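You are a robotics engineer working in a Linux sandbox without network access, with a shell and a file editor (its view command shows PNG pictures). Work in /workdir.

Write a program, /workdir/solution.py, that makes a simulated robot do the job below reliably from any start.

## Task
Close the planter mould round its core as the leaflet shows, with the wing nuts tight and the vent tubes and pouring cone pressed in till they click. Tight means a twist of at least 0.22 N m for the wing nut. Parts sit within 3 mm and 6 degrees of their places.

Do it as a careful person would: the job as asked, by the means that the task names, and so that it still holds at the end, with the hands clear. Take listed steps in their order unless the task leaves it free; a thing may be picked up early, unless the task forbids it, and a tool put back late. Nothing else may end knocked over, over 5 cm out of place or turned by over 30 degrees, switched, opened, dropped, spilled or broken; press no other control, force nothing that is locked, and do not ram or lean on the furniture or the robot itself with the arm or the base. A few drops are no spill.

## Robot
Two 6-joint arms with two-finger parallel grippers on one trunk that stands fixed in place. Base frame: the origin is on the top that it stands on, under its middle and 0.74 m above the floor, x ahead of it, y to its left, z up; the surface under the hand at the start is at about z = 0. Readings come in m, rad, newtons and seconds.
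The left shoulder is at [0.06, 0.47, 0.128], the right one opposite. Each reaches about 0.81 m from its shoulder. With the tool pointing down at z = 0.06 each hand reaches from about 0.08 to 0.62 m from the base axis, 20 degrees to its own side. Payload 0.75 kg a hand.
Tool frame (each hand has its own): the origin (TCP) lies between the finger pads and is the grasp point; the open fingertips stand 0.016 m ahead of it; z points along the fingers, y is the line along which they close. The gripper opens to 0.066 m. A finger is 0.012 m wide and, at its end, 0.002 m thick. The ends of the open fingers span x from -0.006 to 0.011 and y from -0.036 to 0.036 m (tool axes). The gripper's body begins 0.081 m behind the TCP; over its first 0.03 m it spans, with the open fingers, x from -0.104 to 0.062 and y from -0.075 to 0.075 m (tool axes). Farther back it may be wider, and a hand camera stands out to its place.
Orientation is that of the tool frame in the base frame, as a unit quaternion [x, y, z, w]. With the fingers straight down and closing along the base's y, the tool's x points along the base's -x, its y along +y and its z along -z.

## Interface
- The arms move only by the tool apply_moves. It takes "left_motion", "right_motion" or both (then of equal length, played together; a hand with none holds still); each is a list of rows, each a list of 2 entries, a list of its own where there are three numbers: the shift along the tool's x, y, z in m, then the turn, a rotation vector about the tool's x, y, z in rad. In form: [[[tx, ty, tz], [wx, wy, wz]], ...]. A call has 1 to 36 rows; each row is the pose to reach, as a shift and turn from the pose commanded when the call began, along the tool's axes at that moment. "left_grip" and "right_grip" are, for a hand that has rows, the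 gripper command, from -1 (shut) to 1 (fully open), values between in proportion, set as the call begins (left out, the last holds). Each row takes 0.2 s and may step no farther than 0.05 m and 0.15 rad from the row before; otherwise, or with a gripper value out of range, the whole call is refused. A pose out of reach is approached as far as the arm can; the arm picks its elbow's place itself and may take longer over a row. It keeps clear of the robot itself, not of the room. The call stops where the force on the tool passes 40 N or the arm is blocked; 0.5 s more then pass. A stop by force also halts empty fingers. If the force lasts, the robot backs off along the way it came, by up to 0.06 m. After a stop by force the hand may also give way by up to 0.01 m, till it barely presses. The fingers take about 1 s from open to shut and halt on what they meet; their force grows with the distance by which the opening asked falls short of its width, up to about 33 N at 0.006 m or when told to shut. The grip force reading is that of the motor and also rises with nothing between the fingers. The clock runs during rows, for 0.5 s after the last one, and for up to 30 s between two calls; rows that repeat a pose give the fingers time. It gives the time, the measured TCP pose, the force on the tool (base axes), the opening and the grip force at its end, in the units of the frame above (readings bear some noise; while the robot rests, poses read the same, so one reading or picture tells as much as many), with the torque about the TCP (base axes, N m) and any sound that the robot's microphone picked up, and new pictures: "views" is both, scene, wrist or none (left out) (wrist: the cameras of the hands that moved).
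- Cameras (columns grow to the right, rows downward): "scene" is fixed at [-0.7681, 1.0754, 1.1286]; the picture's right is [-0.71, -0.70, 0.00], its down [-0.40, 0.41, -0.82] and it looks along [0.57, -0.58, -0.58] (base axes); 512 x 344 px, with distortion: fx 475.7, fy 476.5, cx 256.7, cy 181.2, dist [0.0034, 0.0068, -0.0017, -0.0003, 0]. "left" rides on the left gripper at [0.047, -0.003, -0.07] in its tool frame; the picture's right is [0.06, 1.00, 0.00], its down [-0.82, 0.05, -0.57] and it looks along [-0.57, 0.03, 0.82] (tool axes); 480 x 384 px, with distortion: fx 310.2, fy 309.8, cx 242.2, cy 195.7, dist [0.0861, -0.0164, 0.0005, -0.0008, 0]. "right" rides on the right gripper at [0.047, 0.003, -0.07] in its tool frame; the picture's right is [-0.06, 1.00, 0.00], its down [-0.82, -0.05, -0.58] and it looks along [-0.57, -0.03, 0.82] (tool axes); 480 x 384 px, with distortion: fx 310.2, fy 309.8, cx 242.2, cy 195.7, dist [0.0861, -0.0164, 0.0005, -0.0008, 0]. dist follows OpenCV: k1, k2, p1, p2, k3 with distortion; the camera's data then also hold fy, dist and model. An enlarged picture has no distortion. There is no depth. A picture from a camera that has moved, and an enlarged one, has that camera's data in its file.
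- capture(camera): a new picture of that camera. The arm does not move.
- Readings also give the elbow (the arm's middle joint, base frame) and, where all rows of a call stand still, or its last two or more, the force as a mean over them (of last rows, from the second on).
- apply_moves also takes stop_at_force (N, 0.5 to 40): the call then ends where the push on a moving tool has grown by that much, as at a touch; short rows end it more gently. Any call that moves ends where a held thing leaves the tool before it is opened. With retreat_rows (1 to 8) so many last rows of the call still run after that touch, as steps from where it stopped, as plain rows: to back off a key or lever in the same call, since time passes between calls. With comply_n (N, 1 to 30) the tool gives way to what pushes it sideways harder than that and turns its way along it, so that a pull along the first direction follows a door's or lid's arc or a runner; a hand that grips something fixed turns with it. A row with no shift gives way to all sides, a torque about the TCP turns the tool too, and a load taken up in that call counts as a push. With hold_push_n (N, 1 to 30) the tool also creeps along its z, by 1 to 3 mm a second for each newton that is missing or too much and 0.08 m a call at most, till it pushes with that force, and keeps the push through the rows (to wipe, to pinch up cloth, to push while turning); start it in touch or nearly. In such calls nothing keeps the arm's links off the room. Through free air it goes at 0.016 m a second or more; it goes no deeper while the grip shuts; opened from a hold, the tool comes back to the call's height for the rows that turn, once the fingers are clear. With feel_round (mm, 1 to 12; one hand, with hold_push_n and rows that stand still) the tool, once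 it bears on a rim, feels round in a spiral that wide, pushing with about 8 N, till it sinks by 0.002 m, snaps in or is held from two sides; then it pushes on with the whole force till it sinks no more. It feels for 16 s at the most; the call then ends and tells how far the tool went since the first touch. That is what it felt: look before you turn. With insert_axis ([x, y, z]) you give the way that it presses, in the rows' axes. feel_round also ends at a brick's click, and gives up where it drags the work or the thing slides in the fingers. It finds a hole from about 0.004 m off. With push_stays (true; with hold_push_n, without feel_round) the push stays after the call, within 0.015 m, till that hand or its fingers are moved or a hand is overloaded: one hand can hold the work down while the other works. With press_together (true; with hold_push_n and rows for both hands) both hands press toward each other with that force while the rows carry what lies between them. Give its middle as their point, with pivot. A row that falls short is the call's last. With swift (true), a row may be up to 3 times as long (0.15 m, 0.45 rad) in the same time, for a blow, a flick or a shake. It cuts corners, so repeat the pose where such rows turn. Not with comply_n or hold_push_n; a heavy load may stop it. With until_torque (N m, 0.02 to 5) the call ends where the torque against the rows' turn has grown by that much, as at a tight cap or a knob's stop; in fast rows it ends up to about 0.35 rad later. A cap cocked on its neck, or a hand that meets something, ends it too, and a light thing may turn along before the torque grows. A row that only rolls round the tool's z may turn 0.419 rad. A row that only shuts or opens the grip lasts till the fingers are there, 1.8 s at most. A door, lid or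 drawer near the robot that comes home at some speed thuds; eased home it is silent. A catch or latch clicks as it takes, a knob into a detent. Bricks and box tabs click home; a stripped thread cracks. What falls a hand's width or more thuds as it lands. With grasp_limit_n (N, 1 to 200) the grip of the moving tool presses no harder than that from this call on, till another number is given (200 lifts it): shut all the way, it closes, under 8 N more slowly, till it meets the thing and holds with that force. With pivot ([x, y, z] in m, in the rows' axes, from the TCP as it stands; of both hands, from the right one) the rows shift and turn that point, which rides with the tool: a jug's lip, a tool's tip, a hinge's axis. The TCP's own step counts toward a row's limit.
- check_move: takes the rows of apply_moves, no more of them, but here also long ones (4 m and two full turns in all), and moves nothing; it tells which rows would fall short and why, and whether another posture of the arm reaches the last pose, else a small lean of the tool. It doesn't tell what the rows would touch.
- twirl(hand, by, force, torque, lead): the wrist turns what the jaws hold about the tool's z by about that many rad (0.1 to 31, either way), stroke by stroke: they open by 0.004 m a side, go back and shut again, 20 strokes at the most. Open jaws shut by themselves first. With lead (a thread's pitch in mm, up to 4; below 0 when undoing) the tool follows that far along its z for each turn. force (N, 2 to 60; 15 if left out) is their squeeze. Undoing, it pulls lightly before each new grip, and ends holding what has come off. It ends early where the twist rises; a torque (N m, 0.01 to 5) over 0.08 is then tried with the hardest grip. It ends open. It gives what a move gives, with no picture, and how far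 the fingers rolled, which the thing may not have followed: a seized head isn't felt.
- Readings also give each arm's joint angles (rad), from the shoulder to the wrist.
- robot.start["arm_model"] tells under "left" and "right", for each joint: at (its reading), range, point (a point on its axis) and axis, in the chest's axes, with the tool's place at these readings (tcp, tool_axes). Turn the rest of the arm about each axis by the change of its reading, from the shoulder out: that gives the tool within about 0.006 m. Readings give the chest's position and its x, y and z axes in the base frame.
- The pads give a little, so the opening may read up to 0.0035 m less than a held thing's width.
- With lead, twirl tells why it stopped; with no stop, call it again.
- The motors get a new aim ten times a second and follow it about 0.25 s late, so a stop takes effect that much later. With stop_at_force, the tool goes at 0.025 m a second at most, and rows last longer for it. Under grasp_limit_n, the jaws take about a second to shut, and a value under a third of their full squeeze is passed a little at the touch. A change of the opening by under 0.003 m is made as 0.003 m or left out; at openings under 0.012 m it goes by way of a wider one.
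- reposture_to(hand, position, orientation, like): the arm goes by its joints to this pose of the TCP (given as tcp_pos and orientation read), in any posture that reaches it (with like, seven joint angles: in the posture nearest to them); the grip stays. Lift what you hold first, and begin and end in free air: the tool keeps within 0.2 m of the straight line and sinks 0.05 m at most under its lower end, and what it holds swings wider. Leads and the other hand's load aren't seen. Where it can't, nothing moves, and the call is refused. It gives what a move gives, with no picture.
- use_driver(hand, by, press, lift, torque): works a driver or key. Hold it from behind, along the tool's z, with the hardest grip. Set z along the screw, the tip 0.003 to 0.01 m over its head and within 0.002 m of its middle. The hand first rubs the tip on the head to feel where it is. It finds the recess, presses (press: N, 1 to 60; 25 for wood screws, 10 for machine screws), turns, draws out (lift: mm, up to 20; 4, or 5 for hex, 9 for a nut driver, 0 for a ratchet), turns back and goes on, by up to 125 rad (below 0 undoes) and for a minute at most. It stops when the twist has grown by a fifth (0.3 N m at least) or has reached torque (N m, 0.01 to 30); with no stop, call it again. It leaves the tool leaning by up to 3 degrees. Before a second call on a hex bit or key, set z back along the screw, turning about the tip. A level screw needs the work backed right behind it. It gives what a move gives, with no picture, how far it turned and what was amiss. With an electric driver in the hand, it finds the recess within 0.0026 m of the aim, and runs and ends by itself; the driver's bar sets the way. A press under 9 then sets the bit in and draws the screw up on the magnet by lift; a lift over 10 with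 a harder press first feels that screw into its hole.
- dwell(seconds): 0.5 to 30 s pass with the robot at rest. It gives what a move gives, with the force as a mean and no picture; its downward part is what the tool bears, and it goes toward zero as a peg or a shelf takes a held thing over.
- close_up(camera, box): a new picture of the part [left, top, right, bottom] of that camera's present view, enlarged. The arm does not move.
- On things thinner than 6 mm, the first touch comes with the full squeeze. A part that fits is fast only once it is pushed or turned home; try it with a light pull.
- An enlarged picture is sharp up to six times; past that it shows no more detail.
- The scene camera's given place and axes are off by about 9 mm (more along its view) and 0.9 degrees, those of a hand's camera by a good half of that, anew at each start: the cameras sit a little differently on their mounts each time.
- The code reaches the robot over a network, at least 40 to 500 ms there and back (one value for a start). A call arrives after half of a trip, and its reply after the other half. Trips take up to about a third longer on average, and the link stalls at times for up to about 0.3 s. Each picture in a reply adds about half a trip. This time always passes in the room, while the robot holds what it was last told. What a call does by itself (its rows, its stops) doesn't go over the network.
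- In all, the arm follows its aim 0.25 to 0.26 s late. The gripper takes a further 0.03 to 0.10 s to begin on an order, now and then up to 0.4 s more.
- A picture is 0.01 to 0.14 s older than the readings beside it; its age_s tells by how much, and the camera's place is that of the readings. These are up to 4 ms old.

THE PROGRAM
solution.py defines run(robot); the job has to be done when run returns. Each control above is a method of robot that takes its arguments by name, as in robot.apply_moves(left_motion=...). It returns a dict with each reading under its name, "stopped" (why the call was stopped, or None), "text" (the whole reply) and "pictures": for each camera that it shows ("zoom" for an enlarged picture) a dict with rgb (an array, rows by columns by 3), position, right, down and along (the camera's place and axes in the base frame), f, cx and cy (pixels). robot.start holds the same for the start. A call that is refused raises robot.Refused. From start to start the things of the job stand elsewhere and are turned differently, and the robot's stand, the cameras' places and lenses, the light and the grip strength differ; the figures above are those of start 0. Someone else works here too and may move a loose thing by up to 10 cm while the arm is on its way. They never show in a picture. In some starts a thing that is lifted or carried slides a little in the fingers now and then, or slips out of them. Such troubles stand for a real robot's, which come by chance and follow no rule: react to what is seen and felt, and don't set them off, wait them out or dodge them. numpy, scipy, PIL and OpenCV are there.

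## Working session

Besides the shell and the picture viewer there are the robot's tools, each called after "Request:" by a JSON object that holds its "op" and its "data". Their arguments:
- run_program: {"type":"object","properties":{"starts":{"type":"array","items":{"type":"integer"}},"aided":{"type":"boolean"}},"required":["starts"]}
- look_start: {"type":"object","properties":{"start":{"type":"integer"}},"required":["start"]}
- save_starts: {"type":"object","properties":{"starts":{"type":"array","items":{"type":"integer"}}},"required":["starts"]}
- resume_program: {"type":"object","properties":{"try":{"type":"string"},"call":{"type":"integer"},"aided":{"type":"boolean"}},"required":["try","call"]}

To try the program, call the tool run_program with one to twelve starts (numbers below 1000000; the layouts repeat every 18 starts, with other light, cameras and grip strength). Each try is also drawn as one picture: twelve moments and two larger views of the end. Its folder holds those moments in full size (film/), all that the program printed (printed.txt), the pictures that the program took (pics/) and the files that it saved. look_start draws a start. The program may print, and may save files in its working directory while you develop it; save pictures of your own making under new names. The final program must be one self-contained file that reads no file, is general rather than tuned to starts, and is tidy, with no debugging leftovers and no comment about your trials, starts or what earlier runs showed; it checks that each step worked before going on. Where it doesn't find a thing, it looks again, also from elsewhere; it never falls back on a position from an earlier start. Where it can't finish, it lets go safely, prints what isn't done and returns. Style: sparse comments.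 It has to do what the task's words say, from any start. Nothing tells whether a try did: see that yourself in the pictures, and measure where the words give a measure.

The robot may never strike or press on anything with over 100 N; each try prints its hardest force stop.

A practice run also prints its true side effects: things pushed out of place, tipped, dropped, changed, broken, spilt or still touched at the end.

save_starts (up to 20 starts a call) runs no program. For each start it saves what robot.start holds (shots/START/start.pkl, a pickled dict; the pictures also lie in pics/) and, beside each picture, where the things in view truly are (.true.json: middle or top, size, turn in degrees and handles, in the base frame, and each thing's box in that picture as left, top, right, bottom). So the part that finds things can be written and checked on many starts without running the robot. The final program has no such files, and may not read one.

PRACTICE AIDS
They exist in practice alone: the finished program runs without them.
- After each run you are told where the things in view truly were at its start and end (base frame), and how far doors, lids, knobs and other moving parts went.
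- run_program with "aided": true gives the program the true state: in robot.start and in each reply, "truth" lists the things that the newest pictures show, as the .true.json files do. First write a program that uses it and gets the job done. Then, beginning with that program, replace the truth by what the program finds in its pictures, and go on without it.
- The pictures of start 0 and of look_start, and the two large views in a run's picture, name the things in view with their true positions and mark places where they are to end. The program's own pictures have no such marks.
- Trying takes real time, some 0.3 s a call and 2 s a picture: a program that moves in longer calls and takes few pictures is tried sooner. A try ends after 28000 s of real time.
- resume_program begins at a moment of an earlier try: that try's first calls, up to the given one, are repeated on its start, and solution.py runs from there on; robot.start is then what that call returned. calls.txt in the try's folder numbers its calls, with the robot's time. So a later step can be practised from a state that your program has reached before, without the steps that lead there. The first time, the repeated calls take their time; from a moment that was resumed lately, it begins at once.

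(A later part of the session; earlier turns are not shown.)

```bash
cd /workdir; cat src/k_build.py
```

```text
# ---------------------------------------------------------------- building the mould

TIGHT = 0.4         # N m over the twist that is read while the nut runs free


def seats(radius, z, first=0, yaws=(0,)):
    return [turn(z=(first + 90 * k) * DEG) @ shift(radius * MM, 0, z * MM) @ turn(z=yaw * DEG)
            for k in range(4) for yaw in yaws]


SEATS = {CORE: seats(0, 23.5, 0, (0, 30, 60)), QUARTER: seats(0, 18, 45), CLIP: seats(82.3, 18), LID: seats(0, 108.1),
         NUT: seats(94, 116, 45, ROUND), TUBE: seats(43, 108.93, 0, ROUND), CONE: seats(0, 122.6, 0, (0, 30, 60))}


class Job(Porter):
    def sight(self, arm, place):
        """Looks at the held part and at where it goes; returns the plate's pose in that picture."""
        thing = arm.held
        self.check_hold(arm)
        thing.pose = arm.tool @ arm.hold
        shot = self.shoot(arm, np.r_[thing.points(), apply(self.plate.pose @ place, thing.kind.points)], 0.03)
        self.in_hand(arm, shot)
        return self.see_mould(shot, thing)

    def line_up(self, arm, place, point=(0, 0, 0), level=0.7 * MM):
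        """Brings the held part to a place in the plate's frame, with the most care for one of its points."""
        for again in (False, True):
            plate = self.sight(arm, place)
            T, P = plate @ place @ inv(arm.hold), apply(arm.hold, point)
            error = arm.error(T, P)
            self.note("off", np.round(error[:3] / MM, 1), np.round(error[3:] / DEG, 1))
            if arm.ease(arm.ik(T)) < -0.03:
                raise Trouble("the %s sits too crookedly in the fingers" % arm.held.kind.name)
            if again and norm(error[:2]) < 1.3 * level and abs(error[2]) < 0.003:
                break
            if norm(error[:3]) > 0.004:
                self.straight(arm, T, 0.01)
            arm.settle(T, P, level, 2 * MM, 0.6 * DEG, 5)
        return plate

    def height(self, arm, pose):
        """How far the held part is above a pose."""
        self.check_hold(arm)
        self.note("height", np.round(-arm.error(pose @ inv(arm.hold))[:3] / MM, 1), arm.force)
        return (arm.tool @ arm.hold)[2, 3] - pose[2, 3]

    def sink(self, arm, start, end, step=0.005):
        arm.follow(line(arm, start @ inv(arm.hold), end @ inv(arm.hold)), step=step, touching=True)
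        return self.height(arm, end)

    def seen_in(self, arm, place, depth):
        """Whether the picture shows the held part that deep, and true, under a place."""
        plate = self.sight(arm, place)
        off = (inv(plate @ place) @ arm.tool @ arm.hold)[:3, 3]
        self.note("seen in", np.round(off / MM, 1))
        return off[2] < -depth and norm(off[:2]) < 0.0018

    def enter(self, arm, place, depth, point=(0, 0, 0), level=0.7 * MM, feel=None):
        """Lines the part up at a place and gets it down by `depth` at least, by feel if need be.

        Under the push the readings make the part seem up to 3 mm deeper than a picture shows it.
        """
        for attempt in range(5):
            plate = self.line_up(arm, place, point, level)
            start, lead = plate @ place, 0.007 if feel else depth + 0.004
            gone = lead - self.sink(arm, start, start @ shift(z=-lead), 0.004)
            if feel or gone < depth and attempt:
                force, width = feel or (8, 4)
                arm.push(force, feel_round=width + min(attempt, 3))
                gone = -self.height(arm, start)
            self.note("gone", round(gone / MM, 1), feel and gone < 0.03 and self.seen_in(arm, place, depth - 0.003))
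            if gone > depth and norm(arm.error(start @ inv(arm.hold), apply(arm.hold, point))[:2]) < 0.006:
                return plate
            if feel and gone > depth - 0.002 and self.seen_in(arm, place, depth - 0.003):
                return plate
            low = arm.tool
            self.straight(arm, shift(z=gone + 0.008) @ low, 0.01)
            if feel and arm.tool[2, 3] < low[2, 3] + 0.003:     # it has caught on
                self.straight(arm, low, 0.01, touching=True)
                return plate
            arm.sync()
        raise Trouble("the %s did not go in" % arm.held.kind.name)

    def hover(self, arm, place):
        self.travel(arm, self.plate.pose @ place @ shift(z=0.01) @ inv(arm.hold))

    def over_pins(self, arm, seat):
        top = seat @ shift(z=0.022)
        self.hover(arm, top)
        plate = self.enter(arm, top, 0.012)
        self.sink(arm, plate @ seat @ shift(z=0.006), plate @ seat @ shift(z=-0.003))

    def lower_quarter(self, arm, seat):
        """Between two others a quarter leans outward, so that its foot is behind the post before its flanges come
        down to the neighbours. With the foot against the post they have the most room."""
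        def at(out, z, tilt):
            return seat @ shift(0.083 + out * MM, aside * MM, z * MM) @ turn(y=tilt * DEG) @ shift(-0.083)

        between, foot, inward, aside = len(self.seated(QUARTER)) > 1, (0.065, 0, 0), 0, 0
        lean = max([0] + [a for a in (8, 12) if between and len(self.usable(
            arm, [self.plate.pose @ at(0, 105, a) @ inv(arm.hold)], self.map(), 0.002))])
        first, then = (0, 4.5) if lean else (2.4, 2.4) if between else (0.5, 0.5)
        self.hover(arm, at(first, 95, lean))
        for _ in range(4):
            way = [at(out, z, lean) for out, z in ((first - inward, 95), (first - inward, 87), (then, 86), (then, 76))]
            plate, hold = self.line_up(arm, way[0], foot, 1 * MM), arm.hold
            for a, b in zip(way, way[1:]):
                high = self.sink(arm, plate @ a, plate @ b, 0.004)
            self.sight(arm, way[-1])
            swung = rotvec(inv(hold) @ arm.hold)[0]
            self.note("swung", lean, round(swung / DEG, 1))
            if abs(swung) > 3 * DEG:
                aside -= 1.2 * np.sign(swung)
            elif high > 0.005:
                inward = 1.5 - inward
            else:
                break
            self.straight(arm, shift(z=0.028) @ arm.tool, 0.01)
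            arm.sync()
        else:
            raise Trouble("a quarter did not go in")
        aside = 0
        if self.sink(arm, plate @ way[-1], plate @ at(1, 20, 0), 0.012) > 0.008:
            raise Trouble("a quarter stuck on its way down")
        self.enter(arm, at(0.8, 17, 0), 0.0145, foot, 1 * MM)

    def lower_clip(self, arm, seat):
        top = seat @ shift(*-0.9 * MM * inv(arm.hold)[:2, 0], 0.0933)      # a clip looks farther from the camera than it is
        self.hover(arm, top)
        plate = self.enter(arm, top, 0.0135, feel=(6, 3))
        for _ in range(4):      # pulling a jammed clip back would lift the quarters
            if self.height(arm, plate @ seat) < 0.015:
                break
            arm.push(6, feel_round=3)

    def lower_nut(self, arm, seat):
        top = seat @ shift(z=0.014)
        self.hover(arm, top)
        self.enter(arm, top, 0.006, feel=(5, 2))

    def lower_tube(self, arm, seat):
        top = seat @ shift(z=0.0105)
        self.hover(arm, top)
        self.enter(arm, top, 0.0087, feel=(5, 4))

    def lower_cone(self, arm, seat):
        top = seat @ shift(z=0.019)
        self.hover(arm, top)
        self.enter(arm, top, 0.008, feel=(8, 3))
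        self.press(arm, arm.held, (16, 20, 24))

    @staticmethod
    def misplaced(thing, plate):
        kind, off = thing.kind, inv(plate @ thing.seat) @ thing.pose
        middle = kind.centre * [1, 1, 0]
        gap = apply(off, middle) - middle
        leeway = {NUT: 0.013, TUBE: 0.007, CONE: 0.012}.get(kind)
        turned = angle(off[:3, 2], EZ) if leeway or kind is CORE else norm(rotvec(off))
        return norm(gap[:2]) > 0.003 or gap[2] > (leeway or 0.003) or turned > (14 if kind in (TUBE, CONE) else 6) * DEG

    def check_seat(self, arm, thing):
        """Returns how far the part stands above its seat. A doubt is settled by a look from another side."""
        start, opening, guess = arm.tool, arm.gap, thing.pose
        plate = self.examine(arm, thing)
        if plate is None or self.misplaced(thing, plate):
            thing.pose = guess
            plate = self.examine(self.go_and_see(thing.centre()), thing)
            if plate is None:
                self.miss(thing)
            if self.misplaced(thing, plate):
                thing.seat = None
                raise Trouble("a %s did not sit right" % thing.kind.name)
            self.travel(arm, start, opening)
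        return (inv(plate @ thing.seat) @ thing.pose)[2, 3]

    def from_above(self, thing, height, opening):
        """The arm and its posture for the fingertips at a height over the part's seat, as upright as reach allows."""
        def crowding(arm, q):
            rolls = np.linspace(-1.9, 1.9, 14) if thing.kind is NUT else q[5:]
            room = obstacles.clearance(arm, np.array([np.r_[q[:5], r] for r in rolls]), hand_points(opening)).min()
            return 20 * max(0, 0.012 - room)

        spot, obstacles, options = self.plate.pose @ thing.seat @ shift(z=height), self.map([thing]), []
        for arm, lean in product(self.arms, range(-20, 21, 4)):
            tools = np.array([spot @ turn(z=yaw * DEG) @ DOWN @ turn(y=lean * DEG) @ shift(z=-TIP) for yaw in ROUND])
            q = arm.ik(tools)
            ease = np.minimum(arm.ease(q), 0.3) + np.minimum(arm.ease(arm.ik(tools @ BACK)), 0.15)
            options += zip(0.015 * abs(lean) + 0.02 * abs(q[:, 5]) - ease, [arm] * len(q), q)
        return cheapest(options, crowding)[1:]

    def press(self, arm, thing, forces):
        for force in forces:
            if arm.snaps == self.snaps[arm]:
                arm.push(force, 5)
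                self.note("pressed", force, np.round(arm.tool[:3, 3] / MM, 1), arm.force, arm.gap)

    def click(self, arm, thing):
        """Presses a tube or the cone home: first held between the fingers, then with their tips."""
        kind = thing.kind
        for attempt in range(3):
            if any(a.snaps > self.snaps[a] for a in self.arms):
                break
            pinch = kind is TUBE and not attempt
            height, opening = (0.0365, 0.027) if pinch else (0.053, 0.006) if kind is TUBE else (0.04, 0.016)
            arm, q = self.from_above(thing, height, opening)
            self.travel(arm, arm.fk(q) @ BACK, OPEN if not pinch else opening)
            self.check_seat(arm, thing)
            T = arm.fk(q) @ shift(-0.0025)
            T[:2, 3] += (apply(thing.pose, height * EZ) - apply(arm.fk(q), TIP * EZ))[:2]
            self.straight(arm, T @ shift(z=-0.02), opening=opening)
            self.straight(arm, T, 0.01)
            arm.settle(T, (0, 0, TIP), 1 * MM, 2 * MM, 1.5 * DEG, 4)
            if pinch:
                arm.set_fingers(0)
            self.press(arm, thing, (16, 20) if pinch else (20, 25, 30))
            arm.set_fingers(opening)
            self.straight(arm, arm.tool @ BACK)
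            thing.pose = self.plate.pose @ thing.seat
        else:
            if self.check_seat(arm, thing) > 0.0008 and not any(a.snaps > self.snaps[a] for a in self.arms):
                raise Trouble("a %s did not click" % kind.name)
        self.check_seat(arm, thing)

    def strokes(self, arm, nut, T):
        """Turns a wing nut with the fingers as a fork, half a turn at a time, until it is tight."""
        end, free = 1.8, []
        arm.way = np.zeros(6)
        arm.send([arm.aim(np.r_[arm.ik(T)[:5], arm.q[5]], arm.way)])
        for _ in range(17):
            if not arm.roll(end - arm.q[5], wait=4, opening=0.026, until_torque=0.3):
                break
            free.append(arm.torque[2])
            nut.strokes += 1
            error = arm.error(T)[:3]
            arm.roll(-np.pi - 0.5, wait=2, nudge=0.5 * error * (abs(error) > 0.7 * MM), opening=0.05)
            self.note("stroke", free[-1], np.round(error / MM, 1))
        else:
            return False
        for _ in range(12):
            self.note("twist", arm.torque[2], round(arm.q[5], 2), arm.force, np.round(arm.error(T)[:3] / MM, 1))
            if arm.torque[2] > np.median(free or 0.15) + TIGHT:
                return True
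            arm.roll(0.07)
        return False

    def tighten(self, arm, nut):
        arm, q = self.from_above(nut, 0.009, 0.05)
        place = inv(self.plate.pose) @ arm.fk(q)
        for _ in range(3):
            self.travel(arm, self.plate.pose @ place @ BACK, 0.05)
            self.check_seat(arm, nut)
            T = self.plate.pose @ place
            T[:2, 3] = (nut.pose + self.plate.pose @ nut.seat)[:2, 3] / 2 - 0.008 * T[:2, 2]
            q = arm.ik(T)
            q[5] = wrap(q[5] + heading(T[:, 1]) - heading(nut.pose[:, 0]) - 60 * DEG + 0.3, np.pi) - 0.3
            T = arm.fk(q)
            self.go(arm, arm.ik(T @ shift(z=-0.03)))
            self.straight(arm, T, 0.01)
            arm.settle(T, (0, 0, TIP), 1 * MM, 2 * MM, 1.5 * DEG, 4)
            tight = self.strokes(arm, nut, T)
            wings = heading(arm.tool[:, 1]) - (28 if tight else 60) * DEG
            nut.pose = frame((self.plate.pose @ nut.seat)[:3, 3], rot(wings * EZ))
            arm.set_fingers(0.05)
            self.straight(arm, arm.tool @ BACK)
            self.examine(arm, nut)
            if tight and (nut.strokes >= 10 or self.check_seat(arm, nut) < 0.003):
                nut.seat = nut.seat @ turn(z=heading((inv(self.plate.pose @ nut.seat) @ nut.pose)[:, 0]))
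                return
        raise Trouble("a wing nut did not get tight")

    def open_seats(self, kind):
        """The seats still to be filled; the second of four parts goes opposite the first."""
        taken = [apply(t.seat, kind.centre)[:2] for t in self.seated(kind)]
        spots = [(seat, apply(seat, kind.centre)[:2]) for seat in SEATS[kind]]
        if len(taken) == 1 and kind in (QUARTER, NUT):
            return [seat for seat, p in spots if norm(p + taken[0]) < 0.02]
        return [seat for seat, p in spots if all(norm(p - other) > 0.02 for other in taken)]

    def mount(self, kind, rise, lower, secure):
        """Brings one more part to its seat, or finishes one that is there."""
        unfinished = [t for t in self.seated(kind) if not t.done]
        if unfinished:
            thing = unfinished[0]
            arm = self.go_and_see(thing.centre())
        else:
            lift = shift(z=0.025 if kind is CLIP else 0)
            arm, seat = self.fetch(kind, [s @ lift for s in self.open_seats(kind)], rise)
            thing, seat = arm.held, seat @ inv(lift)
            thing.strokes = 0
            self.snaps = {a: a.snaps for a in self.arms}
            try:
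                lower(arm, seat)
            except Trouble:
                if not self.seated(CLIP):
                    for quarter in self.seated(QUARTER):
                        quarter.done = False
                raise
            thing.seat, pose = seat, self.plate.pose @ seat @ shift(z={NUT: 0.008, TUBE: 0.002}.get(kind, 0))
            self.let_go(arm, pose if self.height(arm, pose) < 0.025 else arm.tool @ arm.hold)
        secure(arm, thing)
        thing.pose, thing.done = self.plate.pose @ thing.seat, True

    def clear_site(self):
        """Moves a small part away if the closed mould would leave no room to take it."""
        mould = [(kind.mesh, self.plate.pose @ seat) for kind in (LID, NUT) for seat in SEATS[kind][::6]]
        for thing in [t for t in self.things if t.kind in (NUT, TUBE, CONE)]:
            if norm(thing.centre() - self.plate.centre()) < 0.25:
                now, later = (self.planner(thing, extra).takes(thing.pose) for extra in ((), mould))
                try:
                    if now and (not later or later[0][0] > now[0][0] + 4) and self.grasp(thing, *now[0][1:]):
                        self.note("clearing", thing.kind.name)
                        arm = now[0][1]
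                        self.straight(arm, shift(z=0.03) @ arm.tool)
                        self.put_aside(arm, mould)
                except Trouble:
                    self.recover()

    def build(self):
        steps = ((CORE, 0.04, self.over_pins, self.check_seat),
                 (QUARTER, 0.12, self.lower_quarter, self.check_seat),
                 (CLIP, 0.09, self.lower_clip, self.check_seat),
                 (LID, 0.04, self.over_pins, self.check_seat),
                 (NUT, 0.03, self.lower_nut, self.tighten),
                 (TUBE, 0.03, self.lower_tube, self.click),
                 (CONE, 0.05, self.lower_cone, self.click))
        troubles = dict.fromkeys(SEATS, 0)
        while any(map(self.undone, SEATS)):
            step = next(step for step in steps if self.undone(step[0]))
            kind = step[0]
            self.note("step", kind)
            try:
                if self.mould_lost:
                    self.find_mould()
                if kind in (QUARTER, LID) and not self.seated(kind):
                    self.clear_site()
                self.mount(*step)
            except (Trouble, self.robot.Refused) as trouble:
                self.note("TROUBLE", trouble)
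                troubles[kind] += 1
                self.recover()
                if troubles[kind] > 5 + 2 * kind.count or any(arm.held for arm in self.arms):
                    raise

    def undone(self, kind):
        return kind.count - sum(t.done for t in self.seated(kind))

    def finish(self):
        self.recover()
        for arm in self.arms:
            try:
                if arm.held:
                    self.let_go(arm, arm.tool @ arm.hold)
                self.park(arm)
            except (Trouble, self.robot.Refused) as trouble:
                print("Could not clear the hands: %s." % trouble)


def run(robot):
    job = Job(robot)
    try:
        job.get_ready()
        job.build()
    except (Trouble, robot.Refused) as trouble:
        print("Stopped: %s." % trouble)
    job.finish()
    left = ["%d x %s" % (job.undone(kind), kind.name) for kind in SEATS if job.undone(kind)]
    print("Not done: %s." % ", ".join(left) if left else "The mould is closed.")
```

```bash
cd /workdir; cat src/j_carry.py src/h_hands.py
```

```text
# ---------------------------------------------------------------- picking and carrying

class Porter(Bench):
    def seated(self, kind=None):
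        return [t for t in self.things if t.seat is not None and kind in (None, t.kind)]

    def mould(self, without=None):
        return sum((t.kind.mesh.moved(t.seat) for t in self.seated() if t is not without), PLATE.mesh)

    def move_mould(self, pose, share, without=None):
        change = untwist(inv(self.plate.pose) @ pose) * [1, 1, 0, 0, 0, 1]
        self.plate.pose = self.plate.pose @ twist(change * share)
        for thing in self.seated():
            if thing is not without:
                thing.pose = self.plate.pose @ thing.seat

    def see_mould(self, shot, part):
        """The plate's pose as this picture has it; `part` may hide some of the mould and is not counted to it."""
        plate, mesh, fits = self.plate, self.mould(part), []
        for error in (2.5 * MM, 8 * MM):
            spread = np.array([0.6, 0.6, 0.4, 0.12, 0.12, 0.15]) * error / MM
            fit = Fit(mesh, plate.pose, [shot], frame(plate.centre()), spread, error,
                      [(part.kind.mesh, part.pose)], 300)
            self.note("mould", fit, shot)
            fits.append(fit)
            if fit.support > 0.4:
                break
        if fit.support < fits[0].support + 0.05:
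            fit = fits[0]
        if fit.seen < 60:
            return fit.pose if fit.seen > 18 and fit.support > 0.4 else plate.pose
        if fit.support < 0.25:
            self.mould_lost = True
            raise Trouble("the mould was not where it had been")
        self.move_mould(fit.pose, 0.3 if fit is fits[0] else 1, part)
        return fit.pose

    def find_mould(self):
        def fit(guess, error, count):
            return Fit(mesh, guess, shots, frame(self.plate.centre()), (15, 15, 1, 0.3, 0.3, 12), error, count=count)

        mesh, shots = self.mould(), self.survey(self.plate.centre()[None], 0.42, 1)
        if shots:
            steps = np.linspace(-0.1, 0.1, 9)
            best = max((fit(shift(x, y) @ self.plate.pose, 14 * MM, 80) for x in steps for y in steps),
                       key=lambda f: f.support)
            best = fit(best.pose, 4 * MM, 300)
            self.note("found mould", best.support, U(inv(self.plate.pose) @ best.pose))
            if best.support > 0.35:
                self.move_mould(best.pose, 1)
        self.mould_lost = False

    def examine(self, arm, thing):
        """Looks at a part on the mould. Returns the plate's pose in that picture, or None if the part is not seen."""
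        shot, before = self.shoot(arm, thing.points(), 0.035), inv(self.plate.pose) @ thing.pose
        plate = self.see_mould(shot, thing)
        guess = plate @ before
        around = [(m, plate @ inv(self.plate.pose) @ T) for m, T in self.around(thing)]
        tilt = 1 if thing.kind in (CORE, QUARTER, LID) else 4
        fits = [Fit(thing.kind.mesh, guess, [shot], guess, k * np.array([1, 1, 2.5, tilt, tilt, 5]), k * 2 * MM, around)
                for k in (1, 3)]
        if thing.kind is NUT and fits[0].support < 0.5:
            fits += [Fit(NUT.mesh, guess @ turn(z=yaw * DEG), [shot], guess, (1, 1, 4, 2, 2, 20), 4 * MM, around)
                     for yaw in range(0, 180, 20)]
        if thing.kind is CLIP and thing.seat is not None and fits[0].support < 0.5:
            fits += [Fit(CLIP.mesh, plate @ thing.seat @ shift(z=z * MM), [shot], guess, (2, 2, 8, 4, 4, 8), 4 * MM, around)
                     for z in range(0, 85, 12)]
        fit = max(fits, key=lambda f: f.support - 0.06 * (f is not fits[0]))
        self.note("examine", thing, [fit] + fits[:2], shot, plate)
        if fit.support > 0.33:
            thing.pose = fit.pose
            return plate
        return None

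    def locate(self, arm, thing):
        """Looks closely at a part that is about to be taken, and at what stands next to it."""
        kind, low = thing.kind, thing.points()[:, 2].min()
        if low > 0.013:
            if self.examine(arm, thing) is None:
                self.miss(thing)
            return
        shot, centre, around = self.shoot(arm), thing.centre()[:2], self.around(thing)
        search = Search([shot], centre - 0.025, centre + 0.025)
        fits = [search.fit(kind, thing.pose, shot, around, error, 120) for error in (3 * MM, 8 * MM)]
        fits += search.find(kind, 1, around, 1, max(f.support for f in fits) < 0.6)
        best = max(fits, key=lambda f: f.support * f.seen ** 0.2)
        self.note("locate", thing, fits, best, shot)
        if best.support < ENOUGH - 0.05:
            self.miss(thing)
        thing.pose = kind.settled(search.fit(kind, best.pose, shot, around, 1.5 * MM, 240).pose, thing.pose)
        for other in self.things:
            if other.seat is None and other not in (thing, self.plate):
                if norm(other.points() - thing.centre(), axis=1).min() < 0.07:
                    fit = search.fit(other.kind, other.pose, shot, self.around(other), 6 * MM, 120)
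                    if fit.support > 0.55 and fit.seen > 50:
                        other.pose = other.kind.settled(fit.pose, other.pose)

    def planner(self, thing, extra=()):
        """A wing nut can also be stood on the lid to be taken anew."""
        shelf = [lid.pose @ turn(z=side * DEG) @ flat(0.06, y, yaw * DEG, 0.0079)
                 for lid in self.seated(LID) if thing.kind is NUT
                 for side in range(0, 360, 90) for y in (-0.02, 0.02) for yaw in range(0, 360, 30)]
        return Planner(self.arms, thing.kind, self.map([thing], extra), shelf)

    def grasp(self, thing, arm, grip):
        """False if the thing turns out to lie otherwise than the grip was chosen for."""
        before = thing.pose @ grip.pose
        self.travel(arm, before @ BACK, grip.opening)
        self.locate(arm, thing)
        exact = thing.pose @ grip.pose
        if (norm(untwist(inv(before) @ exact) / np.repeat([0.025, 0.25], 3)) > 1
                or self.planner(thing).take(arm, grip, thing.pose) == np.inf):
            return False
        T = exact @ shift(z=-grip.dip(exact) / max(0.6, -exact[2, 2]))
        above = T @ shift(z=-0.028)
        thing.failed.append(grip)
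        self.straight(arm, above, 0.015)
        arm.settle(above, grip.point, 2.5 * MM, 3 * MM, 2 * DEG, 2)
        arm.follow(line(arm, above, T), step=0.015)
        if norm(arm.error(T)[:3]) > 0.009:
            raise Trouble("the fingers did not get round a %s" % thing.kind.name)
        arm.settle(T, grip.point, 1.5 * MM, 2 * MM, 1.5 * DEG, 3)
        arm.grasp = arm.hold = inv(grip.pose @ twist(untwist(inv(exact) @ arm.tool) * [1, 0, 1, 0, 1, 0]))
        self.note("at", U(inv(exact) @ arm.tool))
        arm.set_fingers(0)
        self.note("gap", arm.gap, arm.squeeze)
        if not grip.least < arm.gap < grip.width + 0.002:
            arm.set_fingers(grip.opening)
            raise Trouble("the fingers did not close on a %s" % thing.kind.name)
        arm.held, arm.grip = thing, thing.failed.pop()
        return True

    def in_hand(self, arm, shot):
        """Updates how the part sits in the fingers. It is trusted to sit as it was taken unless it shows otherwise."""
        def fit(tipped, spread, error):
            guess = about(tool @ arm.grasp, apply(tool, arm.grip.point), rot(tipped * DEG * tool[:3, 1]))
            return Fit(thing.kind.mesh, guess, [shot], tool, spread, error, self.around(thing))

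        thing, tool = arm.held, shot.tool()
        firm = fit(0, (1, 0.6, 1, 1, 1.5, 1), 2 * MM)
        slid = max((fit(tipped, (6, 1, 6, 3, 12, 3), 6 * MM)
                    for tipped in ((0,) if firm.support > 0.45 else (0, -15, 15, -35, 35))), key=lambda f: f.support)
        self.note("held", arm, firm, slid, shot)
        if slid.support > max(0.3, firm.support + 0.1):
            arm.grasp, firm = inv(tool) @ slid.pose, slid
        arm.hold, thing.pose = inv(tool) @ firm.pose, firm.pose

    def let_go(self, arm, pose):
        thing, arm.held = arm.held, None
        thing.pose = pose
        arm.set_fingers(arm.grip.opening)
        self.straight(arm, arm.tool @ BACK)

    def set_down(self, arm, pose):
        self.travel(arm, shift(z=0.015) @ pose @ inv(arm.hold))
        self.in_hand(arm, self.shoot(arm, apply(arm.tool @ arm.hold, arm.held.kind.points), 0.02))
        if arm.ease(arm.ik(pose @ inv(arm.hold))) < -0.03 or arm.grip.dip(pose @ inv(arm.hold)) > 0.006:
            floor = apply(pose, arm.held.kind.points)[:, 2].min()
            pose = shift(z=floor - apply(arm.tool, self.outline(arm))[:, 2].min()) @ arm.held.pose
        T = pose @ inv(arm.hold)
        self.straight(arm, shift(z=0.004) @ T, 0.008)
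        self.straight(arm, shift(z=-0.002) @ T, 0.004, touching=True)
        self.let_go(arm, pose)

    def plan(self, kind, goals, rise, may_relay):
        """The part to take next, the arm and grip for it, and the goal or else a spot to bring it to."""
        options = []
        for thing in self.things:
            if thing.kind is kind and thing.seat is None:
                planner = self.planner(thing)
                for pose in thing.pose @ np.array(kind.flips):
                    takes = planner.takes(pose, thing.failed)
                    if takes:
                        options.append((planner.direct(takes, pose, goals, rise) or (np.inf,), takes, thing, pose))
        options.sort(key=lambda o: (o[0][0], o[1][0][0]))
        self.note("plans", np.round([o[0][0] for o in options], 1), [len(o[1]) for o in options])
        for direct, takes, thing, pose in options:
            thing.pose = pose
            if direct[0] > (4 if may_relay else 12):
                relay = self.planner(thing).relay(takes, goals, rise)
                self.note("relay", relay and (round(relay[0], 1), relay[1].side, U(relay[3])))
                if relay and relay[0] < direct[0]:
                    return thing, relay[1], relay[2], None, relay[3]
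            if direct[0] < np.inf:
                return thing, direct[1], direct[2], direct[3], None
        return None

    def shove(self, thing):
        """Pushes a part along towards more room, off its middle so that it turns."""
        P, hand, everything, others = thing.points(), hand_points(0), self.map(), self.map([thing])
        ring = np.array([[r * np.cos(a), r * np.sin(a), 0.015] for r in (0.06, 0.11) for a in range(19)])
        options = []
        for yaw in range(0, 360, 20):
            way = flat(*thing.centre()[:2], yaw * DEG, max(0, P[:, 2].min()))
            local, step = apply(inv(way), P), 0.04 * way[:3, 0]
            if min(others.gaps(P + k * step + 0.003 * EZ).min() for k in (0.5, 1)) < 0.001:
                continue
            room = others.gaps(way[:3, 3] + step + ring).clip(0).mean()
            for y, roll in product(np.ptp(local[:, 1]) * np.array([-0.3, 0.3]), (0, np.pi)):
                x = local[abs(local[:, 1] - y) < 0.012, 0].min()
                ends = np.array([way @ shift(x + d, y, TIP + 0.004) @ turn(z=roll) @ DOWN for d in (-0.022, 0.035)])
                for arm in self.arms:
                    q = arm.ik(np.r_[ends, ends @ BACK])
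                    if arm.ease(q).min() > 0.05 and min(everything.clearance(arm, q[:1], hand, 0.02).min(),
                                                        others.clearance(arm, q, hand, 0.02).min()) > 0.003:
                        options.append((room + self.chance.uniform(0, 0.005), arm, ends, step))
        if not options:
            raise Trouble("a %s lies where it cannot be taken" % thing.kind.name)
        _, arm, (start, end), step = max(options, key=lambda o: o[0])
        self.note("shove", thing.kind.name, arm.side, np.round(thing.centre(), 3), step)
        self.travel(arm, start @ BACK, 0)
        self.straight(arm, start, 0.015)
        arm.settle(start, (0, 0, TIP), 3 * MM, 2 * MM, 2 * DEG, 2)
        arm.follow(line(arm, start, end), touching=True, step=0.005)
        self.straight(arm, frame(-0.3 * step) @ arm.tool @ BACK)
        thing.pose = frame(0.7 * step) @ thing.pose
        self.locate(self.go_and_see(thing.centre()), thing)

    def free_one(self, kind):
        """For when no part of a kind can be taken: looks at one again and, if it does lie so, shoves it."""
        loose = [t for t in self.things if t.kind is kind and t.seat is None]
        if not loose:
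            raise Trouble("a %s was not found" % kind.name)
        thing = loose[self.chance.integers(len(loose))]
        before = thing.pose
        self.locate(self.go_and_see(thing.centre()), thing)
        if kind.differ(before, thing.pose) < 0.008:
            self.shove(thing)

    def fetch(self, kind, seats, rise):
        """Picks up a part in a way that suits one of the seats; returns the arm and that seat."""
        relays = 0
        for _ in range(8):
            if self.missing(kind):
                self.look_for(kind)
            plate = self.plate.pose
            plan = self.plan(kind, plate @ np.array(seats), rise, relays < 2)
            if plan is None:
                self.free_one(kind)
                continue
            thing, arm, grip, goal, spot = plan
            self.note("take", kind.name, arm.side, np.round(thing.centre(), 3), round(thing.pose[2, 2], 2), np.round(grip.pose[:3, 2], 2), grip.cost)
            if self.grasp(thing, arm, grip):
                on_mould = thing.points()[:, 2].min() > 0.013 and thing.pose[2, 2] > 0.9
                self.straight(arm, shift(z=rise if on_mould else 0.03) @ arm.tool)
                if spot is None:
                    return arm, inv(plate) @ goal
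                self.set_down(arm, spot)
                relays += 1
        raise Trouble("a %s could not be picked up" % kind.name)

    def put_aside(self, arm, extra=()):
        """Puts the held part on the table, if need be just as it hangs in the fingers."""
        kind, planner = arm.held.kind, self.planner(arm.held, extra)
        spots, costs = planner.spots(kind.stands + [(6, kind.resting(arm.tool @ arm.hold))])
        costs += planner.at_rest(arm, arm.grip, spots) + norm(spots[:, :2, 3] - arm.tool[:2, 3], axis=1)
        best = cheapest(zip(costs, spots), lambda spot: planner.room(arm, arm.grip, spot))
        if not best:
            raise Trouble("there is no room to put a %s down" % kind.name)
        self.set_down(arm, best[1])

    def recover(self):
        """Gets the hands up and empty."""
        for arm in self.arms * 2:
            try:
                self.check_hold(arm)
                if self.map().clearance(arm, arm.q[None], self.outline(arm))[0] < 0.015:
                    self.straight(arm, shift(z=0.05) @ arm.tool if arm.held else arm.tool @ BACK)
                if arm.held:
                    self.put_aside(arm)
            except (Trouble, self.robot.Refused) as trouble:
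                self.note("trouble in recover", trouble)
                continue
# ---------------------------------------------------------------- moving about and looking

class Trouble(Exception):
    pass


class Thing:
    """seat: its place in the plate's frame once it has been put there; done: checked, and made fast if need be."""

    def __init__(self, kind, pose):
        self.kind, self.pose, self.seat, self.done = kind, pose, None, False
        self.failed, self.strokes = [], 0

    def centre(self):
        return apply(self.pose, self.kind.centre)

    def points(self):
        return apply(self.pose, self.kind.points)


CAMERA_DOWN = turn(z=-QUARTER_TURN) @ turn(x=np.pi)


class Hands:
    """Both arms and what is known of the things on the table."""

    def __init__(self, robot):
        self.robot = robot
        self.arms = [Arm(robot, "left"), Arm(robot, "right")]
        self.things, self.fixtures, self.leaflet = [], [], []
        self.plate, self.mould_lost, self.last_seen, self.missed = None, False, {}, []
        self.chance = np.random.default_rng(0)

    def meshes(self, without=()):
        held = [arm.held for arm in self.arms]
        return [(t.kind.mesh, t.pose) for t in self.things if t not in without and t not in held]

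    def map(self, without=(), extra=()):
        return Map(self.meshes(without) + STAND + BEYOND + self.fixtures + list(extra))

    def outline(self, arm, opening=None):
        load = arm.held and apply(arm.hold, arm.held.kind.points)
        return hand_points(max(arm.gap, opening or 0), load)

    def check_hold(self, arm):
        if arm.held and arm.gap < arm.grip.least - 0.0005:
            thing, arm.held = arm.held, None
            thing.pose = arm.tool @ arm.hold
            self.miss(thing)

    def miss(self, thing):
        self.things.remove(thing)
        self.last_seen[thing.kind] = thing.centre() * [1, 1, 0]
        self.missed.append(thing)
        raise Trouble("a %s went missing" % thing.kind.name)

    def park(self, arm):
        q = np.array([np.sign(arm.shoulder[1]) * 0.25, -0.5, 1.9, 0, 1.5, 0])
        if abs(arm.q - q).max() > 0.2:
            self.go(arm, q)

    def go(self, arm, q, opening=None):
        for _ in range(3):
            arm.sync()
            path, gap = route(arm, q, self.map(), self.outline(arm, opening))
            self.note("go", arm.side, q, gap, len(path))
            if gap < 0:
                raise Trouble("no clear way for the %s arm" % arm.side)
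            arrived = arm.follow(path, opening=opening)
            self.check_hold(arm)
            if arrived and abs(arm.q - q).max() < 0.12:
                return
            if arm.reply["stopped"]:
                break
        raise Trouble("the %s arm was stopped on its way" % arm.side)

    def travel(self, arm, T, opening=None):
        for other in self.arms:
            if other is not arm:
                self.park(other)
        self.go(arm, arm.ik(T), opening)

    def straight(self, arm, T, step=0.02, **args):
        arm.follow(line(arm, arm.tool, T), step=step, **args)
        self.check_hold(arm)

    def shoot(self, arm, points=None, margin=0.006):
        """A picture, enlarged to the given points."""
        pic = self.robot.start["pictures"][arm.side]
        size = np.array(pic["rgb"].shape[1::-1])
        middle, half = size / 2, size / 2
        if points is not None:
            P = apply(inv(arm.tool @ arm.mount), points)
            z = np.maximum(P[:, 2:], 0.03)
            uv = P[:, :2] / z * pic["f"] * 1.02 + [pic["cx"], pic["cy"]]
            grow = margin * pic["f"] / z
            lo, hi = np.clip((uv - grow).min(0), 0, size), np.clip((uv + grow).max(0), 0, size)
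            half = size / 2 * np.clip(((hi - lo) / size).max(), 0.2, 1)
            middle = np.clip((lo + hi) / 2, half, size - half)
        window = [int(round(v)) for v in np.r_[middle - half, middle + half]]
        return Shot(arm, self.robot.close_up(camera=arm.side, box=window)["pictures"]["zoom"])

    def gaze(self, arm, point, distance, yaw, pitch=0.0, roll=0.0):
        """Tool pose from which the camera looks at a point; yaw counts from the line from the shoulder."""
        bearing = heading(point - arm.shoulder) + yaw
        camera = frame(point) @ turn(z=bearing) @ turn(y=-pitch) @ turn(x=roll) @ shift(z=distance)
        return camera @ turn(z=np.pi) @ CAMERA_DOWN @ inv(arm.mount)

    def usable(self, arm, poses, obstacles, margin=0.02):
        """The postures for those of the poses that are within reach and clear."""
        q = arm.ik(np.array(poses))
        q = q[arm.ease(q) > 0.03]
        return q[obstacles.clearance(arm, q, self.outline(arm)) > margin] if len(q) else q

    def tour(self, arm, postures):
        """Goes to each of the postures that can be reached, the nearest first."""
        postures = list(postures)
        while postures:
            q = postures.pop(np.argmin([duration([arm.q, q]) for q in postures]))
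            try:
                self.travel(arm, arm.fk(q), OPEN)
            except Trouble:
                continue
            yield

    def go_and_see(self, point):
        """Brings a camera near a point from a new side; returns its arm."""
        obstacles, options = self.map(), []
        for arm in self.arms:
            poses = [self.gaze(arm, point, distance, yaw * DEG, pitch * DEG)
                     for yaw in range(0, 360, 30) for pitch in (15, 35) for distance in (0.18, 0.25)]
            for q in self.usable(arm, poses, obstacles):
                now, then = (apply(T, arm.mount[:3, 3]) - point for T in (arm.tool, arm.fk(q)))
                options.append((duration([arm.q, q]) + 10 * norm(then) + 5 * (angle(now, then) < 0.5), arm, q))
        if not options:
            raise Trouble("there is no way to have a closer look")
        _, arm, q = min(options, key=lambda o: o[0])
        self.travel(arm, arm.fk(q), OPEN)
        return arm

    def survey(self, places, distance, count, earlier=()):
        """Pictures that, with earlier ones, show the places on the table as often as can be."""
        def shows(camera):
            P = apply(inv(camera), places)
            u, v = abs(P[:, 0] / P[:, 2]), P[:, 1] / P[:, 2]
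            return ((u < 0.68) & (abs(v) < 0.53) & ((v < -0.28) | (u < 0.35 + 0.3 * v))) / norm(P, axis=1)

        obstacles, options = self.map(), []
        for arm in self.arms:
            poses = [self.gaze(arm, p, distance, yaw * DEG, lean * DEG) for p in places[::len(places) // 50 + 1]
                     for yaw in range(0, 360, 45) for lean in (0, 15, 35)]
            options += [(arm, q) for q in self.usable(arm, poses, obstacles)]
        worth = np.array([shows(arm.fk(q) @ arm.mount) for arm, q in options])
        want = 0.2 ** sum((shows(shot.camera()) > 0 for shot in earlier), np.zeros(len(places)))
        chosen, shots = [], []
        for _ in range(count if options else 0):
            k = np.argmax(worth @ want)
            chosen.append(options[k])
            want *= 1 - 0.8 * (worth[k] > 0)
        for arm in self.arms:
            shots += [self.shoot(arm) for _ in self.tour(arm, [q for a, q in chosen if a is arm])]
        return shots

    def varied_views(self, arm, point, count):
        poses = [self.gaze(arm, point, 0.28, yaw * DEG, pitch * DEG, roll * DEG)
                 for yaw in range(-165, 180, 30) for pitch in (0, 20, 40) for roll in (-20, 0, 20)]
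        q = self.usable(arm, poses, self.map())
        chosen = [q[norm(q - arm.q, axis=1).argmin()]]
        while len(chosen) < count:
            chosen.append(q[norm((q[:, None] - chosen) * [2, 2, 2, 1, 1.5, 0.5], axis=2).min(1).argmax()])
        return chosen

    def around(self, thing, arm=None):
        """What may hide a thing."""
        near = [t for t in self.things if norm(t.centre() - thing.centre()) > 0.25]
        out = self.meshes(near + [thing])
        if arm is not None and arm.held not in (None, thing):
            out.append((arm.held.kind.mesh, arm.tool @ arm.hold))
        return out

    def note(self, *what):
        pass
```

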